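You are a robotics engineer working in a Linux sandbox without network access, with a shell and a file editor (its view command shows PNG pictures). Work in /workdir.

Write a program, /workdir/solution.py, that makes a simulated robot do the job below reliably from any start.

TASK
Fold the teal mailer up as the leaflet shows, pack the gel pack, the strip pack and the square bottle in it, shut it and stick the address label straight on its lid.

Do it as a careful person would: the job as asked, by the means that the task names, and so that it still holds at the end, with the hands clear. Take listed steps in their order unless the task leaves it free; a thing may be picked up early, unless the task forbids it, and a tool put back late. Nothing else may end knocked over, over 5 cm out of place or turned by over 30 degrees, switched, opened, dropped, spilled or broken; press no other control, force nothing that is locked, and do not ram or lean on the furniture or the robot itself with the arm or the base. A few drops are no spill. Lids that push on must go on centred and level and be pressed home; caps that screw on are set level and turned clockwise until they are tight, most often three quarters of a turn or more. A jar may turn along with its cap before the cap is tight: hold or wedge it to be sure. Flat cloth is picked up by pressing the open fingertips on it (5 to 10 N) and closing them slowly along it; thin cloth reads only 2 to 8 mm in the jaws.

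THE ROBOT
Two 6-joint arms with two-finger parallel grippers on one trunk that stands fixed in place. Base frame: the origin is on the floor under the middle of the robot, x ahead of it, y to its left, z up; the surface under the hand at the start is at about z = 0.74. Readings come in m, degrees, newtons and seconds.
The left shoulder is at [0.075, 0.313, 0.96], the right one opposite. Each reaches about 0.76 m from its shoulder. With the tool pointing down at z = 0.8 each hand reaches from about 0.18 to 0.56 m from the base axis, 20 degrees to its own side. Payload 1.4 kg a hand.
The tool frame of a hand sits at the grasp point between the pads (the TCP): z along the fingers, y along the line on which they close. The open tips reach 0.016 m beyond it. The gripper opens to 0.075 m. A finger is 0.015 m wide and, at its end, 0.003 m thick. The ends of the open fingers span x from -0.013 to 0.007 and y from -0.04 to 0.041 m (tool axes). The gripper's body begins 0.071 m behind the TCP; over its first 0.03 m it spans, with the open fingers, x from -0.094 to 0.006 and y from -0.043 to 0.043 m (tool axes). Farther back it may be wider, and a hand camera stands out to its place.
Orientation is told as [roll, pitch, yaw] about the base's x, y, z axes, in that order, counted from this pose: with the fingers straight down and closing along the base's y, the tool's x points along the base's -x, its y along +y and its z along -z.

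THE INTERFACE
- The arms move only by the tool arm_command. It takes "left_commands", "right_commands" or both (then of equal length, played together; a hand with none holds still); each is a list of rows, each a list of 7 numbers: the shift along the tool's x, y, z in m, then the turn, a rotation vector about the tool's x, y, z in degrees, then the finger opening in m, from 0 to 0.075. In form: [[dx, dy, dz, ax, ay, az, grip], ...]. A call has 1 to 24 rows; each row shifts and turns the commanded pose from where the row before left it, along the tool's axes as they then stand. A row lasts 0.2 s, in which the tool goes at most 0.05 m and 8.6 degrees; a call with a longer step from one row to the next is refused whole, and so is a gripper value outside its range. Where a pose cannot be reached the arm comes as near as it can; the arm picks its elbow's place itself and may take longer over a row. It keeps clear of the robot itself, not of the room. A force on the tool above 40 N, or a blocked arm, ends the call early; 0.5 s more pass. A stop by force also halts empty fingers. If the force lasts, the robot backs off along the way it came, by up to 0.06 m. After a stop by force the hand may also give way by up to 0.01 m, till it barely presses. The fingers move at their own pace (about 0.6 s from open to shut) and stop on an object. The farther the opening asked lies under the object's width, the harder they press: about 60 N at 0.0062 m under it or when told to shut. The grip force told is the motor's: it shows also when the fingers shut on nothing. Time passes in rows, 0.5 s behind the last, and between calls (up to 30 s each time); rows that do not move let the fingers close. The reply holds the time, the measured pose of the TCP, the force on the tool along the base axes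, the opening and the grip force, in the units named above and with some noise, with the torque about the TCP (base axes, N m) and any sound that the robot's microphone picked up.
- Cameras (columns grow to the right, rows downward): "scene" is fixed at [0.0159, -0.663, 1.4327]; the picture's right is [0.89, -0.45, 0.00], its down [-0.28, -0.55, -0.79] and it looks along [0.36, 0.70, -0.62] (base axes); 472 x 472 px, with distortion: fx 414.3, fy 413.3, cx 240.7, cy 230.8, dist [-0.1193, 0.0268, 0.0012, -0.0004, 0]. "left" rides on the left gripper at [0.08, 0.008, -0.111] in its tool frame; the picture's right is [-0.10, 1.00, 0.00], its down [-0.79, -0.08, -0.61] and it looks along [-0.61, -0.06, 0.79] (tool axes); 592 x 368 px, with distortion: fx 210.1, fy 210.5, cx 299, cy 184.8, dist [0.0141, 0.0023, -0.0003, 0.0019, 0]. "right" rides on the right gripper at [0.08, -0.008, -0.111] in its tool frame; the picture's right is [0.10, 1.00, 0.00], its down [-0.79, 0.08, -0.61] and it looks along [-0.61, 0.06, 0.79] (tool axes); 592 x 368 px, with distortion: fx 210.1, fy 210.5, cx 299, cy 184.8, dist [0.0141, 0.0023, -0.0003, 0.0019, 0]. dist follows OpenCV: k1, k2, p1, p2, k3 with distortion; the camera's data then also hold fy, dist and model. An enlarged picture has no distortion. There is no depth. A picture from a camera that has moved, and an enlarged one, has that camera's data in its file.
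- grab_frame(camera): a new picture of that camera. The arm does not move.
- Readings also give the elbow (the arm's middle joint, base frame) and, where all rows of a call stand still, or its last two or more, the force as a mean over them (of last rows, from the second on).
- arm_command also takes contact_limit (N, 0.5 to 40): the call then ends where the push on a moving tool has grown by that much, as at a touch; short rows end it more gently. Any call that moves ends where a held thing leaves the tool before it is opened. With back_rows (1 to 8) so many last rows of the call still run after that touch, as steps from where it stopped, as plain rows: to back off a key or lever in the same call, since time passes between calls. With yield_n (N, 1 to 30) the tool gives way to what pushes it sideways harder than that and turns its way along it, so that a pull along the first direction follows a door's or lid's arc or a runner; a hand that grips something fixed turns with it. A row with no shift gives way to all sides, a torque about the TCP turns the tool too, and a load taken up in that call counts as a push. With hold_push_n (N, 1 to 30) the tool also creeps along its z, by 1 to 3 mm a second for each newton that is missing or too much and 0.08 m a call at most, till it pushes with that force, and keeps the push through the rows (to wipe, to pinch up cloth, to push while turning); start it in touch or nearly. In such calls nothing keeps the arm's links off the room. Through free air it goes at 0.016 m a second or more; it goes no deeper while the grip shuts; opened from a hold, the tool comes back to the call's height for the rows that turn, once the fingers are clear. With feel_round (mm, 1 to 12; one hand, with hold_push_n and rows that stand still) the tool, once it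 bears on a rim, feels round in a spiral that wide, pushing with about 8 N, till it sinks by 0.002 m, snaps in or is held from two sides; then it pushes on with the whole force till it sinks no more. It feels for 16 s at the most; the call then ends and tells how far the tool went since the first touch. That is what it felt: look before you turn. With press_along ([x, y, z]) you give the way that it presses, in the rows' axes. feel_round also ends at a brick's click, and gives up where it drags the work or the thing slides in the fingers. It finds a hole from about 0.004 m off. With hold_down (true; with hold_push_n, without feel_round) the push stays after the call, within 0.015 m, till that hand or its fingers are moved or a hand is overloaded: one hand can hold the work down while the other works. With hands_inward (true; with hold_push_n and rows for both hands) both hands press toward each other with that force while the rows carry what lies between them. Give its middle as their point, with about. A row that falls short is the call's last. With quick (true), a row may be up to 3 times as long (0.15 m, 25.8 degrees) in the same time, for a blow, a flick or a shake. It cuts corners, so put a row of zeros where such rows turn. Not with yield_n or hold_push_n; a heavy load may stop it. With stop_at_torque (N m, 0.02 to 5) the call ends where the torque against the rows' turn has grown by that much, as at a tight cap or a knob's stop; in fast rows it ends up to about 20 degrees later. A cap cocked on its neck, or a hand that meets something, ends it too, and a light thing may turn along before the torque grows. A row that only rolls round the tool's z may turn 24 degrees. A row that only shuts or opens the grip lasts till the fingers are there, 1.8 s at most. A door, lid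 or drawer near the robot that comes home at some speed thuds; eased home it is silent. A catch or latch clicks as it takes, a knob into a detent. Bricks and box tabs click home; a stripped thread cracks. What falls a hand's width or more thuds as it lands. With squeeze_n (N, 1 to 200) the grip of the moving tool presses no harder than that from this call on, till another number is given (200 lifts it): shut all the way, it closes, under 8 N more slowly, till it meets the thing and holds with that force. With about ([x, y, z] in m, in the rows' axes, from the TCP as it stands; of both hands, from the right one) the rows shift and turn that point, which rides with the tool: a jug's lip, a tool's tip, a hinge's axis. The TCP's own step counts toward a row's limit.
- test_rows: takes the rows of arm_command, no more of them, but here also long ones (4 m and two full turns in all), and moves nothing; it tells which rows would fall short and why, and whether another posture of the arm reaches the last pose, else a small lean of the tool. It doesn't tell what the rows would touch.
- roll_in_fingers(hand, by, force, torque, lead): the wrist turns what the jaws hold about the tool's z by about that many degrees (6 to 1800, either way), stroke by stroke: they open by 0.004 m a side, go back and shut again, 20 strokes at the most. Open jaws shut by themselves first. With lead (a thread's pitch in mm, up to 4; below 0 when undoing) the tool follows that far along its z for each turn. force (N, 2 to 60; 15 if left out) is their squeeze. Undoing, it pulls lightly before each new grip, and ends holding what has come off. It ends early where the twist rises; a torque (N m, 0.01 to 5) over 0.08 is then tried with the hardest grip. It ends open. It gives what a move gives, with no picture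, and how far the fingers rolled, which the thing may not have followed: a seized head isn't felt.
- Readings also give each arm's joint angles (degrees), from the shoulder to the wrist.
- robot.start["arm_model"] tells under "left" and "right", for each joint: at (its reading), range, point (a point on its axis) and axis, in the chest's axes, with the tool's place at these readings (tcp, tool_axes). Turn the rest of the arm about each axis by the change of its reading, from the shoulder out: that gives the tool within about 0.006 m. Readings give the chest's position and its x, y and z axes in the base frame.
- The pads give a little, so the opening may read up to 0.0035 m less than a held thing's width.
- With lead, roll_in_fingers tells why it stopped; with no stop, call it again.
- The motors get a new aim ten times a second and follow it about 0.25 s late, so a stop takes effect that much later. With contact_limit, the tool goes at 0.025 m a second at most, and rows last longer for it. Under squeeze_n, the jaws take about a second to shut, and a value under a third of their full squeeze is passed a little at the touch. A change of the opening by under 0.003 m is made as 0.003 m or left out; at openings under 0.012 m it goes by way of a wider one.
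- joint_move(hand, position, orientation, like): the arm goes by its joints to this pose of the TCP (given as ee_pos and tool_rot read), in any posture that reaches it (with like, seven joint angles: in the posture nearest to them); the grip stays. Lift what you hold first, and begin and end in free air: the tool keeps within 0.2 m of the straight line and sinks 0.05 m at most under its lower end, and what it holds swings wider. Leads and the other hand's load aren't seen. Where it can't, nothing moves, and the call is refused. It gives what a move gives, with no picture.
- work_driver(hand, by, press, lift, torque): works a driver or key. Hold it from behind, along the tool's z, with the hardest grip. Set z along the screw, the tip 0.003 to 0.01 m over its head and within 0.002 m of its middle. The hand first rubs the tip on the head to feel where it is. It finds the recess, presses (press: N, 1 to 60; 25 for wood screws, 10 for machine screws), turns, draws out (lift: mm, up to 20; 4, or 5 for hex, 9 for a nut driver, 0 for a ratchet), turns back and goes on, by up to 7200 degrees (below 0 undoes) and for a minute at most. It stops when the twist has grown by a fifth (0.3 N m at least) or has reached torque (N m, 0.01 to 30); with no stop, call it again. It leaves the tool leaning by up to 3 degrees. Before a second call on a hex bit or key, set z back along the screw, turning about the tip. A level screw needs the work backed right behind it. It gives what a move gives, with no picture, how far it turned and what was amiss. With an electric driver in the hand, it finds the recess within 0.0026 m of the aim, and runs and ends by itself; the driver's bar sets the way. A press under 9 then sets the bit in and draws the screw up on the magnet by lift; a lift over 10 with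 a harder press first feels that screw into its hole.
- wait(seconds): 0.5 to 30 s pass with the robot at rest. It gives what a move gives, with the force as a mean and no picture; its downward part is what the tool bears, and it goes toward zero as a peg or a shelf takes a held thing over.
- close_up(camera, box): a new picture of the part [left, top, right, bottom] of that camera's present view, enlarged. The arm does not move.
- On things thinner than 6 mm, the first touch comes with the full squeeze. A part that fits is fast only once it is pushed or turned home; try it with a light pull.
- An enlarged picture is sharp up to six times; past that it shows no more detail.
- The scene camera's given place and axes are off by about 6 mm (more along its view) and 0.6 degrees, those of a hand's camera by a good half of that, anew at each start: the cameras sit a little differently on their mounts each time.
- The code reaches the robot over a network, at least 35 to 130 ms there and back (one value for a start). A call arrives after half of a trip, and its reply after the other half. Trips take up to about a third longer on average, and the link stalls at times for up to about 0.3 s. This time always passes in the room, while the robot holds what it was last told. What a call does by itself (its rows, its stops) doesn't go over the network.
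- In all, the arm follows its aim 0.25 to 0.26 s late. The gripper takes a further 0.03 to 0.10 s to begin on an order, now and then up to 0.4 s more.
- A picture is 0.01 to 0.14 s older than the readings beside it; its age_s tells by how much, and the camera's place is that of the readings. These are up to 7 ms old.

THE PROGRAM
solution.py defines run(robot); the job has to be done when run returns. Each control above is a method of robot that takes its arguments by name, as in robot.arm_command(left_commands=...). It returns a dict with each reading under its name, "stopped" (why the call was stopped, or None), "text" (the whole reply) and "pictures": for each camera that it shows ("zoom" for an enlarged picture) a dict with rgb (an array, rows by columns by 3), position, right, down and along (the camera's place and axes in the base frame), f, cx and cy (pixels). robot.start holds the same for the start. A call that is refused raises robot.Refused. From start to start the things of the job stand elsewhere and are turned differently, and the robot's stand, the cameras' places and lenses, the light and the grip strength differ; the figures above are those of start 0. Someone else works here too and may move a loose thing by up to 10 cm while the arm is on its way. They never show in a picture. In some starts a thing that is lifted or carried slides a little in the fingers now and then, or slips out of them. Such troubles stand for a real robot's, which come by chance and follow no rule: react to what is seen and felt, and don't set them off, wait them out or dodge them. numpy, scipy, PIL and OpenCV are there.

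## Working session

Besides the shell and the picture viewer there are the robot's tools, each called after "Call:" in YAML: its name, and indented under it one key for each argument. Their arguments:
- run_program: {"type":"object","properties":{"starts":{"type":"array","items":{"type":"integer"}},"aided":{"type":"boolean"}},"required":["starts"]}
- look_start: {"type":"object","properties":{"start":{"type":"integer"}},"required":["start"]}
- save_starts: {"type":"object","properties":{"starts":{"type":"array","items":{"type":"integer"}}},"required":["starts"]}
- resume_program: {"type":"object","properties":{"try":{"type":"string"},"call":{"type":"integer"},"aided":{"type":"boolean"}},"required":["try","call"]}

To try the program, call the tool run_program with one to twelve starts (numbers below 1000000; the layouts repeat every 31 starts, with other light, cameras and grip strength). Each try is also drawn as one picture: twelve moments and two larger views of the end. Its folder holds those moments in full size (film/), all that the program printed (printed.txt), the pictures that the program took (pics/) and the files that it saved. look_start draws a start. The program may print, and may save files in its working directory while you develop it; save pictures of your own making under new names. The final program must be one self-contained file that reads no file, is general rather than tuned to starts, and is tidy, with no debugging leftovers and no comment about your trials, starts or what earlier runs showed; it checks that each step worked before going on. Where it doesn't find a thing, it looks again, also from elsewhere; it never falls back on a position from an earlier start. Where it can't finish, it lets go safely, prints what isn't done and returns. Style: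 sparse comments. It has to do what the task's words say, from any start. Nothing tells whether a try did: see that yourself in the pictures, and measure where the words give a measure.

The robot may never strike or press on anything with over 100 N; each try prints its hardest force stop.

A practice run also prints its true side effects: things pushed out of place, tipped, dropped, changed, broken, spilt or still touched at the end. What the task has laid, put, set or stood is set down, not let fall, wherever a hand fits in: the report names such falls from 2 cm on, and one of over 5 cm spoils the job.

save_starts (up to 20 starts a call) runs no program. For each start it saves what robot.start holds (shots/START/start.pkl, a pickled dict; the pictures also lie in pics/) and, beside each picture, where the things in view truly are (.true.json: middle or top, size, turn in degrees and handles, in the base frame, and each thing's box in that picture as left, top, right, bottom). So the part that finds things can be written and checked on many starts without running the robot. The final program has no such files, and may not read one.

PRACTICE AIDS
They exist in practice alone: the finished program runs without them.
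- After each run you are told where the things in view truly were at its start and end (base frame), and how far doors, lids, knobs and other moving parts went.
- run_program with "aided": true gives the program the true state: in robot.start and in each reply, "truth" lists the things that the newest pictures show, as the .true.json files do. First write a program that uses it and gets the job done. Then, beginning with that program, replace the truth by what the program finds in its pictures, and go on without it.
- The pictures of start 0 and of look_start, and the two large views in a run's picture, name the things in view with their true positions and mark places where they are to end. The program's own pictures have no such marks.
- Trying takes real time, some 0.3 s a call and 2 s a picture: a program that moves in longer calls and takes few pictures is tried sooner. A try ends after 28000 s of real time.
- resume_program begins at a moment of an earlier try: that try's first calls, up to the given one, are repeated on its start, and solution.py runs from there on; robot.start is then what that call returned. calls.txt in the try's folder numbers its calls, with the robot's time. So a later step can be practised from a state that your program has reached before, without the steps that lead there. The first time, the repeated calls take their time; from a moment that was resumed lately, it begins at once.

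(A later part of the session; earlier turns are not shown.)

```bash
cd /workdir && cat src/e_job.py src/f_fold.py
```

```text
# ---------------------------------------------------------------- planning moves

def hand(p, yaw, lean=0.0, toward=None):
    """Fingertips at p, the sloping side of the fingers toward yaw, the tips leaning toward a bearing."""
    toward = yaw if toward is None else toward
    return pose(p, turn(vec(sin(toward), -cos(toward), 0) * lean) @ turn(Z * yaw) @ DOWN)


def sided(s, T):
    """A hand's pose in the mailer's frame, mirrored where s is -1."""
    return np.diag([s, 1, 1, 1]) @ T @ np.diag([1, s, 1, 1])


def backed(T, d):
    return T @ pose((0, 0, -d))


def joint_line(arm, A, B):
    a, b = inverse(arm.side, A)[0], inverse(arm.side, B)[0]
    n = int(max(np.linalg.norm(A[:3, 3] - B[:3, 3]) / 28, abs(a - b).max() / 12)) + 1
    line = [(forward(arm.side, a + t * (b - a)), t) for t in np.arange(1, n) / n]
    return [pose(blend(A, B, t)[:3, 3], T) for T, t in line] + [B]


class Mover:
    # The room wanted: to joint limits, the table, the trunk, things from casing and fingers, and the other arm.
    ROOM = vec(6, 12, 20, 12, 5, 20)
    edge = 0.0

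    def __init__(self, robot):
        self.robot = robot
        self.body = Body(robot)
        self.left, self.right = self.body.left, self.body.right
        self.sight = Sight(robot, self.body)
        self.things, self.cards = {}, {}

    def other(self, arm):
        return self.left if arm is self.right else self.right

    def go(self, arm, *path, **options):
        return self.body.move({arm: list(path)}, **options)

    def rest_pose(self, arm):
        return hand((300, 290 * arm.side, 940), -45 * arm.side, 25)

    def way(self, v, s=1):
        return self.sight.place[:3, :3] @ (vec(*v) * (s, 1, 1))

    def card(self, changes):
        """Points on each panel after these changes to the folds and the place."""
        folds = {**self.sight.folds, **changes}
        place = folds.pop('place', self.sight.place)
        key = tuple(folds.values())
        if key not in self.cards:
            if len(self.cards) > 300:
                self.cards.clear()
            self.cards[key] = {name: apply(T, POINTS[name]) for name, T in frames(folds).items()}
        return {name: apply(place, points) for name, points in self.cards[key].items()}

    def obstacles(self, changes, touch):
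        """Points that all of the hand must miss, and points that only the fingers may touch."""
        parts = {**self.card(changes), **self.things}
        groups = [np.vstack([NOTHING] + [p for name, p in parts.items() if (name in touch) == soft])
                  for soft in (False, True)]
        return [p[p[:, 2] > TABLE + 8] for p in groups]

    def crowding(self, changes):
        """How far the mailer would fall short of room to the things, the trunk and the table's edge."""
        card = np.vstack(list(self.card(changes).values()))[::3]
        gaps = [cKDTree(points).query(card, distance_upper_bound=60)[0].min() for points in self.things.values()]
        gaps += [card[:, 0].min() - 150, apply(changes['place'], block((-70, 70), (-54, 54), (0,)))[:, 0].min() - self.edge + 15]
        return np.maximum(0, 1 - np.array(gaps) / 25)

    def postures(self, arm, aim=None):
        """Where the arm is and, if it pushes, where it is commanded to be."""
        aim = aim or Aim(arm.goal, arm.grip, arm.push)
        poses = [aim.T] + ([bent(arm.side, aim.T, aim.push)] if np.linalg.norm(aim.push) > 3 else [])
        return [Posture(arm.side, T, aim.grip) for T in poses]

    def room(self, scenes, touch=()):
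        """The room of each hand in each scene (arm -> aim); an arm that is left out stays where it is."""
        present, found = {arm: self.postures(arm) for arm in (self.left, self.right)}, []
        for scene in scenes:
            placed = {**present, **{arm: self.postures(arm, aim) for arm, aim in scene.items()}}
            apart = min(a.gap(b) for a in placed[self.left] for b in placed[self.right])
            firm, soft = self.obstacles({k: v for aim in scene.values() for k, v in aim.folds.items()}, touch)
            for arm, aim in scene.items():
                me = placed[arm][0]
                casing, finger = hand_gaps(aim.T, aim.grip, firm)
                found.append((min(arm.room(p.T) for p in placed[arm]), me.table_gap(),
                              min(p.trunk_gap() for p in placed[arm]),
                              min(casing, hand_gaps(aim.T, aim.grip, soft)[0], me.link_gap(firm), me.link_gap(soft)),
                              finger, apart))
        return np.array(found)

    def wants(self, scenes, touch=()):
        """How far the scenes fall short of the room wanted."""
        flips = 0
        for arm in (self.left, self.right):
            joints = [inverse(arm.side, scene[arm].T)[0][5] for scene in scenes if arm in scene]
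            flips += (abs(np.diff(joints)) > 170).sum()
        moved = [self.crowding(aim.folds) for scene in scenes for aim in scene.values() if 'place' in aim.folds]
        return np.r_[np.ravel(moved), np.maximum(0, 1 - self.room(scenes, touch) / self.ROOM).ravel(), 10.0 * flips]

    def plan(self, make, usual, spread, touch=(), choices=((),)):
        """Values near the usual ones, after one of the choices, for which the scenes from make have room."""
        def cost(choice, values):
            return np.square(self.wants(make(*choice, *values), touch)).sum()

        found = []
        for choice in sorted(choices, key=lambda choice: cost(choice, usual)):
            values = search(lambda values: self.wants(make(*choice, *values), touch), usual, spread)
            found.append((cost(choice, values), (*choice, *values)))
            if found[-1][0] < 0.3:
                break
        best = min(found)[1]
        least = self.room(make(*best), touch).min(0)
        log('plan', make.__name__, np.round(best), least.round(), min(found)[0])
        if (least < (0, -2, -5, -4, -4, -8)).any():
            raise Failure('the hands have no room')
        return best

    def route(self, arm, T, grip):
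        """A clear way from where the hand is to T."""
        A, best = arm.goal, (np.inf, None)
        for rise, out in [(0, 0)] + [(r, o) for o in (0, 70, 150) for r in (30, 70, 120, 180, 240)]:
            tops = [pose((*E[:2, 3], max(E[2, 3], min(A[2, 3], T[2, 3]) + rise)), E) for E in (A, T)]
            tops = [shifted(E, (-out / 3, out * arm.side, 0)) for E in tops] if rise else []
            stops = [A, *tops, T]
            aims = [Aim(E, grip) for P, Q in zip(stops, stops[1:]) for E in joint_line(arm, P, Q)]
            cost = (rise + out) / 500 + 3 * np.square(self.wants([{arm: aim} for aim in aims])[:-7]).sum()
            if cost < best[0]:
                best = cost, aims
            if best[0] < 0.3 + rise / 500:
                break
        if best[0] > 2:
            log('route', arm.name, best[0], self.room([{arm: aim} for aim in best[1]]).min(0).round())
        return best[1]

    def travel(self, arm, aim, *then, **options):
        return self.go(arm, *self.route(arm, aim.T, aim.grip), *then, **options)

    def park(self, arm):
        self.travel(arm, Aim(self.rest_pose(arm), 0), speed=200)

    def survey(self):
        arms = self.left, self.right
        self.body.move({arm: [Aim(self.rest_pose(arm), 0)] for arm in arms}, speed=200)
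        shots = [self.sight.shoot(camera) for camera in ('scene', 'left', 'right')]
        log('blank', self.sight.find_blank(shots))
        for shot in shots:
            log('fit', self.sight.fit([shot], (24, 18, 12, 8, 5, 3, 3)))
        for arm in arms:
            self.calibrate(arm)

    def calibrate(self, arm):
        centre, s, tips = apply(self.sight.place, (0, 40, 0)), arm.side, False
        ahead = bearing(centre - (60, 300 * s, 0))
        for back, height, yaw, lean, toward in ((60, 110, 0, 25, 0), (30, 70, -60, 25, -40), (10, 60, 0, 15, 0),
                                                (50, 70, 70, 25, 50)):
            p = centre + (-back * cos(ahead), -back * sin(ahead), height)
            T = hand(p, ahead + s * yaw, lean, ahead + s * toward)
            while arm.room(T) < 5:
                T = shifted(T, (-10 * cos(ahead), -10 * sin(ahead), 0))
            self.go(arm, Aim(T, 0 if tips else 75), rest=1)
            tips = tips or self.sight.see_fingertips(arm)
            log('calib', tips, self.sight.fit([self.sight.shoot(arm.name)], (14, 10, 6, 4, 3)))
        self.go(arm, Aim(self.rest_pose(arm), 0))


# ---------------------------------------------------------------- folding

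def family(name):
    """A panel and all that hangs on it."""
    return [name] + [n for child in CREASES if PANELS[child][0] == name for n in family(child)]


class Pinch:
    """Where the fingertips hold a panel: this far along its crease and from it, slanting toward the crease's end."""

    def __init__(self, name, flip, along, radius, slant):
        _, at, out, _ = PANELS[name]
        side = abs(np.cross(out, Z))
        z = -out * cos(slant) - side * sin(slant)
        self.name, self.flip, self.along, self.radius, self.slant = name, flip, along, radius, slant
        self.local = pose(at + side * along + out * radius, np.c_[np.cross(flip * Z, z), flip * Z, z])

    def aim(self, place, folds, grip=0, press=0, back=0):
        T = backed(place @ frames(folds)[self.name] @ self.local, back)
        return Aim(T, grip, -Z * press, {**folds, 'place': place})

    def seen(self, sight, T):
        """The pinch that a hand at T really has."""
        parent, at, out, _ = PANELS[self.name]
        side = abs(np.cross(out, Z))
        T = inv(sight.place @ frames(sight.folds)[parent]) @ T
        p = T[:3, 3] - at
        return Pinch(self.name, self.flip, p @ side, np.hypot(p @ out, p[2]), -np.degrees(np.arcsin(T[:3, 2] @ side)))


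def tipped(place, angle):
    """The mailer tipped up about its front crease."""
    return place @ about(vec(0, -54, 0), X * angle)


class Folder(Mover):
    def arm_at(self, s):
        return self.right if s > 0 else self.left

    def look(self, *arms, moved=0):
        if moved:
            self.sight.expect_place(self.sight.place, moved)
        shots = [self.sight.zoom('scene', np.vstack(list(self.card({}).values())), 8 + moved / 2)]
        shots += [self.sight.shoot(arm.name) for arm in arms]
        share = self.sight.fit(shots, [r for r in (30, 24, 18) if r < 2 * moved] + [14, 10, 6, 4, 3])
        log('look', share, err(self))
        return share

    def let_go(self, arm, width=36, back=45):
        self.go(arm, Aim(arm.goal, arm.grip), Aim(arm.goal, width), rest=2)
        self.go(arm, backed(arm.goal, back))

    def follow(self, arm, aim_at, stops, effort, most):
        """Goes through the stops against a crease, each time with as much more effort as the last step lacked.

        The aims' pushes are those for each newton of effort along the way.
        """
        for stop in stops:
            aim = aim_at(stop)
            ahead = unit((aim.T - aim_at(stop - 1).T)[:3, 3])
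            aim.push *= effort
            self.go(arm, aim, speed=90)
            lag = (arm.goal - arm.at)[:3, 3] @ ahead
            effort = float(np.clip(effort + 0.15 * lag, 0.5, most))
            log('follow', stop, lag, effort, state(self, arm))
        return effort

    def fold_front(self):
        """Takes the front wall where it overhangs the table, and folds it far enough for it to stay up."""
        arm, start = self.left, self.sight.place

        def taking(pinch):
            top = shifted(pinch.aim(start, {'front': 45}).T, self.way((0, -5, -5)))
            across = self.way((0, 1, 1)) * sin(45)
            low = shifted(top, across * 35 - Z * 48)
            return [Aim(backed(low, 55), 75), Aim(low, 75), Aim(shifted(top, across * 18), 40), Aim(top, 0)]

        def cranking(flip, along, slant, x, y, yaw):
            pinch = Pinch('front', flip, along, 30, slant)
            deep = Pinch('front', flip, along - 6, 40, slant)
            over = deep.aim(flat(x, y, yaw), {'front': 156}, press=16)
            over.T = shifted(over.T, Z * 12)
            return [{arm: aim} for aim in (taking(pinch)[-1], deep.aim(flat(x, y, yaw), {'front': 80}), over)]

        flip, along, slant, *there = self.plan(cranking, (-30, -8, self.edge + 80, -40, -45), (25, 15, 80, 100, 35),
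                                               family('front'), ((1,), (-1,)))
        pinch, there = Pinch('front', flip, along, 30, slant), flat(*there)
        aims = taking(pinch)
        self.travel(arm, *aims[:2])
        self.go(arm, *aims[2:], speed=60, rest=3)
        start = start @ pose(Y * 15)
        self.go(arm, *[pinch.aim(start, {'front': a}, press=6) for a in (45, 60, 75)], speed=80, rest=1)
        self.sight.expect_place(start, 15)
        self.sight.expect('front', 70, 8)
        self.look(self.right, moved=15)
        pinch = pinch.seen(self.sight, arm.at)
        log('pinch', pinch.along, pinch.radius, pinch.slant)
        self.go(arm, *[pinch.aim(blend(self.sight.place, there, t), {'front': 70}, press=2) for t in np.linspace(0, 1, 6)])
        self.go(arm, *[pinch.aim(there, {'front': a}, press=8 + max(0, a - 110) / 5) for a in np.linspace(80, 156, 9)], rest=1)
        self.sight.expect_place(there, 5)
        snap(self, 'over', arm=arm)
        self.robot.wait(seconds=30)
        self.go(arm, *[pinch.aim(there, {'front': a}, press=(a - 80) / 6) for a in range(145, 84, -10)])
        self.let_go(arm)
        self.sight.expect('front', 85, 8)
        self.park(arm)
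        self.look(self.left, self.right, moved=6)

    def fold_back(self):
        """One hand lifts the mailer by its front wall; the other takes the lid and folds the back wall with it."""
        left, right, start, front = self.left, self.right, self.sight.place, self.sight.folds['front']

        def stages(flip, along, slant, lid_slant, *there):
            wall, lid, place = Pinch('front', flip, along, 30, slant), Pinch('lid', -1, -72, 28, lid_slant), flat(*there)
            raised = tipped(shifted(place, Z * 35), 22)
            return wall, lid, [
                {right: wall.aim(start, {'front': front}, 40)},
                {right: wall.aim(raised, {'front': 52}), left: lid.aim(raised, {'front': 52}, 60)},
                {right: Aim(self.rest_pose(right), 0), left: lid.aim(place, {'back': 140, 'lid': -12}, press=10)}]

        def lifting(*values):
            return stages(*values)[2]

        def holding(side, x, y, yaw, lean, toward):
            held = Aim(place @ hand((x, y, 3), side + yaw, lean, toward), 0, -Z * 15)
            return [{right: held, left: lid.aim(place, {'back': back})} for back in (45, 95)]

        values = self.plan(lifting, (45, 10, -62, *start[:2, 3], bearing(start[:, 0])), (30, 25, 12, 50, 60, 25),
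                           family('front') + family('back'), ((1,), (-1,)))
        (wall, lid, scenes), place = stages(*values), flat(*values[-3:])
        held = holding(*self.plan(holding, (40, 10, 0, 28, 90), (30, 15, 30, 8, 40), family('back'), ((0,), (180,))))[0][right]
        raised = shifted(place, Z * 35)
        self.travel(right, wall.aim(start, {'front': front}, 40, back=50), scenes[0][right])
        self.go(right, wall.aim(start, {'front': front}), rest=3)
        self.go(right, wall.aim(shifted(start, Z * 15), {'front': 55}), wall.aim(raised, {'front': 45}),
                wall.aim(raised, {'front': 30}), rest=4, speed=100)
        self.sight.expect_place(place, 5)
        shots = [self.sight.zoom('scene', np.vstack(list(self.card(scenes[1][left].folds).values())), 30),
                 self.sight.shoot('left')]
        tilt = max(range(0, 46, 2), key=lambda t: sum(shot.overlap(tipped(raised, t), {'front': 30 + t}) for shot in shots))
        taking = lid.aim(tipped(raised, tilt), {}, 60)
        self.things['shown'] = np.vstack(list(self.card(taking.folds).values()))
        self.travel(left, Aim(backed(taking.T, 85), 60))
        del self.things['shown']
        self.go(left, taking, Aim(taking.T, 0), rest=3, speed=100)
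        self.body.move({right: [wall.aim(tipped(place, 16), {'front': front})],
                        left: [lid.aim(tipped(place, 16), {})]}, speed=80, rest=1)
        self.let_go(right)
        self.travel(right, Aim(backed(held.T, 60), 0))
        snap(self, 'down', ('scene',), arm=left)
        self.body.move({right: [Aim(shifted(held.T, Z * 20), 0), Aim(held.T, 0, -Z * 4), held],
                        left: [lid.aim(tipped(place, 16), {})] + [lid.aim(place, {'back': 40})] * 2}, speed=80)
        snap(self, 'held', ('scene',), arm=left)

        def folding(back, steep=False):
            aim = lid.aim(place, {'back': back, 'lid': min(0, (115 - back) / 2)})
            slope = max(160, back + 20) if steep else back
            aim.push = self.way((0, -sin(slope), cos(slope))) / cos(slope - back)
            return aim

        effort = self.follow(left, folding, (58, 76, 92), 2, 9)
        snap(self, 'up', ('scene',), arm=left)
        self.follow(left, lambda back: folding(back, True), (92,), effort, 9)
        self.sight.expect('back', 90, 5)
        self.go(right, Aim(right.goal, 0), backed(right.goal, 70))
        self.park(right)
        snap(self, 'alone', ('scene',), arm=left)
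        effort = self.follow(left, lambda back: folding(back, True), (108, 124, 140, 146), effort, 11)
        snap(self, 'over', ('scene',), arm=left)
        self.robot.wait(seconds=30)
        snap(self, 'over', ('scene',), arm=left)
        aims = [folding(back, True) for back in range(130, 86, -14)]
        self.go(left, *[Aim(aim.T, 0, -Z * 8) for aim in aims], rest=1)
        self.sight.expect('back', 88, 6)
        self.sight.expect('lid', 0, 6)
        self.look(right, moved=8)
        self.grip = lid.seen(self.sight, left.at)
        log('pinch', self.grip.along, self.grip.radius, self.grip.slant)
        snap(self, 'end', ('scene', 'right'), arm=left)

    def holding(self, place, press=12, lift=0):
        """The hand on the lid leans it back, out of the way, and presses the mailer on the table."""
        return self.grip.aim(shifted(place, Z * lift), {'back': 88, 'lid': -25}, press=press)

    def ear_aim(self, place, s, t, angle, yaw, lean, toward):
        name = ('back ear' if t > 0 else 'front ear', s)
        spoke, ahead = (vec(cos(a), -t * sin(a), 0) for a in (angle, angle + 90))
        p = vec(95, t * 55, 27) + 35 * spoke - 7 * ahead
        if t < 0:
            p[1] -= np.interp(angle, (100, 170), (0, 18))
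        push = place[:3, :3] @ (ahead * (s, 1, 1))
        return Aim(place @ sided(s, hand(p, yaw, lean, toward)), 0, push, {name: max(0, angle)})

    def ear_scenes(self, place, s, t, *stance):
        aims = [self.ear_aim(place, s, t, angle, *stance) for angle in (-45, 30, 100, 168)]
        return [{self.arm_at(s): aim} for aim in [Aim(backed(aims[0].T, 45), 0)] + aims]

    def fold_ear(self, s, t):
        arm, place = self.arm_at(s), self.sight.place
        wall = 'back' if t > 0 else 'front'
        name = wall + ' ear', s

        def sweeping(*stance):
            return self.ear_scenes(place, s, t, *stance)

        stance = self.plan(sweeping, self.EAR_STANCES[t], (50, 14, 40), (name, wall))
        scenes = sweeping(*stance)
        self.travel(arm, scenes[0][arm], Aim(scenes[1][arm].T, 0))
        snap(self, 'ear', (arm.name,), arm=arm)
        effort = self.follow(arm, lambda angle: self.ear_aim(place, s, t, angle, *stance), range(-10, 171, 30), 0.5, 7)
        snap(self, 'ear', ('scene', arm.name), arm=arm)
        self.robot.wait(seconds=10)
        back = [self.ear_aim(place, s, t, angle, *stance).T for angle in (140, 110, 80)]
        self.go(arm, *back, backed(back[-1], 50))
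        self.sight.expect(name, 80, 10)
        snap(self, 'ear', (arm.name,), arm=arm)

    EAR_STANCES = {-1: (10, 18, 110), 1: (5, 40, 140)}

    # The inner fingertip's x and z, the hand's roll and opening, and the folds of the outer wall and the rest.
    ROLL = np.array([(232, 12, 34, 0, 0, 0), (198, 9, 36, 0, 8, 4), (184, 26, 36, 0, 16, 12), (160, 48, 34, 0, 35, 25),
                     (130, 68, 30, 40, 58, 25), (100, 74, 24, 62, 88, 10), (76, 73, 22, 62, 90, 60),
                     (52, 68, 20, 62, 90, 85), (56, 50, 12, 53, 90, 110), (66, 33, 4, 39, 90, 140),
                     (79, 24, 0, 24, 90, 162), (83, 22, 0, 20, 90, 170)], float)

    def side_aim(self, place, s, stage, y, pitch):
        x, z, roll, grip, outer, rest = (np.interp(stage, 10 * np.arange(len(self.ROLL)), c) for c in self.ROLL.T)
        R = turn(Y * roll) @ turn(X * pitch * min(1, stage / 40)) @ turn(Z * 90) @ DOWN
        T = place @ sided(s, pose(vec(x, y, z) + turn(Y * roll) @ X * grip / 2, R))
        push = vec(-s, 0, 0) if stage < 65 else vec(-s / 2, 0, -1) if stage < 75 else -Z
        return Aim(T, grip, place[:3, :3] @ push, {('outer', s): outer, ('top', s): rest / 2, ('inner', s): rest / 2})

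    def side_scenes(self, place, s, *stance):
        return [{self.arm_at(s): self.side_aim(place, s, stage, *stance)} for stage in (0, 40, 70, 110)]

    def roll_side(self, s):
        arm, holder, place = self.arm_at(s), self.arm_at(-s), self.sight.place

        def rolling(*stance):
            return self.side_scenes(place, s, *stance)

        def aim_at(stage):
            return self.side_aim(place, s, stage, *stance)

        stance = self.plan(rolling, (0, 25), (10, 15), family(('outer', s)) + [('front ear', s), ('back ear', s)])
        self.travel(arm, Aim(shifted(aim_at(0).T, Z * 30), 0), aim_at(0).T)
        self.go(holder, self.holding(place, 0, 40), rest=1)
        snap(self, 'lifted', ('scene', arm.name), arm=arm)
        self.go(arm, aim_at(10).T, speed=80)
        self.go(holder, self.holding(place, 0), self.holding(place))
        snap(self, 'under', (arm.name,), arm=arm)
        effort = 1
        for stage in range(20, 111, 10):
            effort = self.follow(arm, aim_at, (stage,), effort, 8)
            snap(self, f'roll{stage}', (arm.name,))
        self.go(arm, Aim(shifted(arm.goal, self.way((2, 0, 0), s)), 0), rest=4)
        snap(self, 'shut', ('scene', arm.name), arm=arm)
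        self.go(arm, Aim(arm.goal, 45), rest=4)
        snap(self, 'open', ('scene', arm.name), arm=arm)

    def fold_side(self, s):
        arm, holder, start = self.arm_at(s), self.arm_at(-s), self.sight.place

        def working(*there):
            place = flat(*there)
            scenes = self.side_scenes(place, s, 0, 25)[::3] + self.ear_scenes(place, s, 1, *self.EAR_STANCES[1])[1::3]
            return [{**scene, holder: self.holding(place)} for scene in scenes]

        place = flat(*self.plan(working, (self.edge + 85, -30 * s, -90 + 20 * s), (50, 90, 25), NAMES))
        self.go(holder, *[self.holding(blend(start, place, t), 1) for t in np.linspace(0, 1, 6)], self.holding(place), rest=1)
        self.sight.expect_place(place, 8)
        self.sight.expect('lid', -25, 6)
        self.look(arm)
        self.grip = self.grip.seen(self.sight, holder.at)
        for t in (-1, 1):
            self.fold_ear(s, t)
        save(self, f'ears{s}')
        self.roll_side(s)


class Job(Folder):
    pass
```

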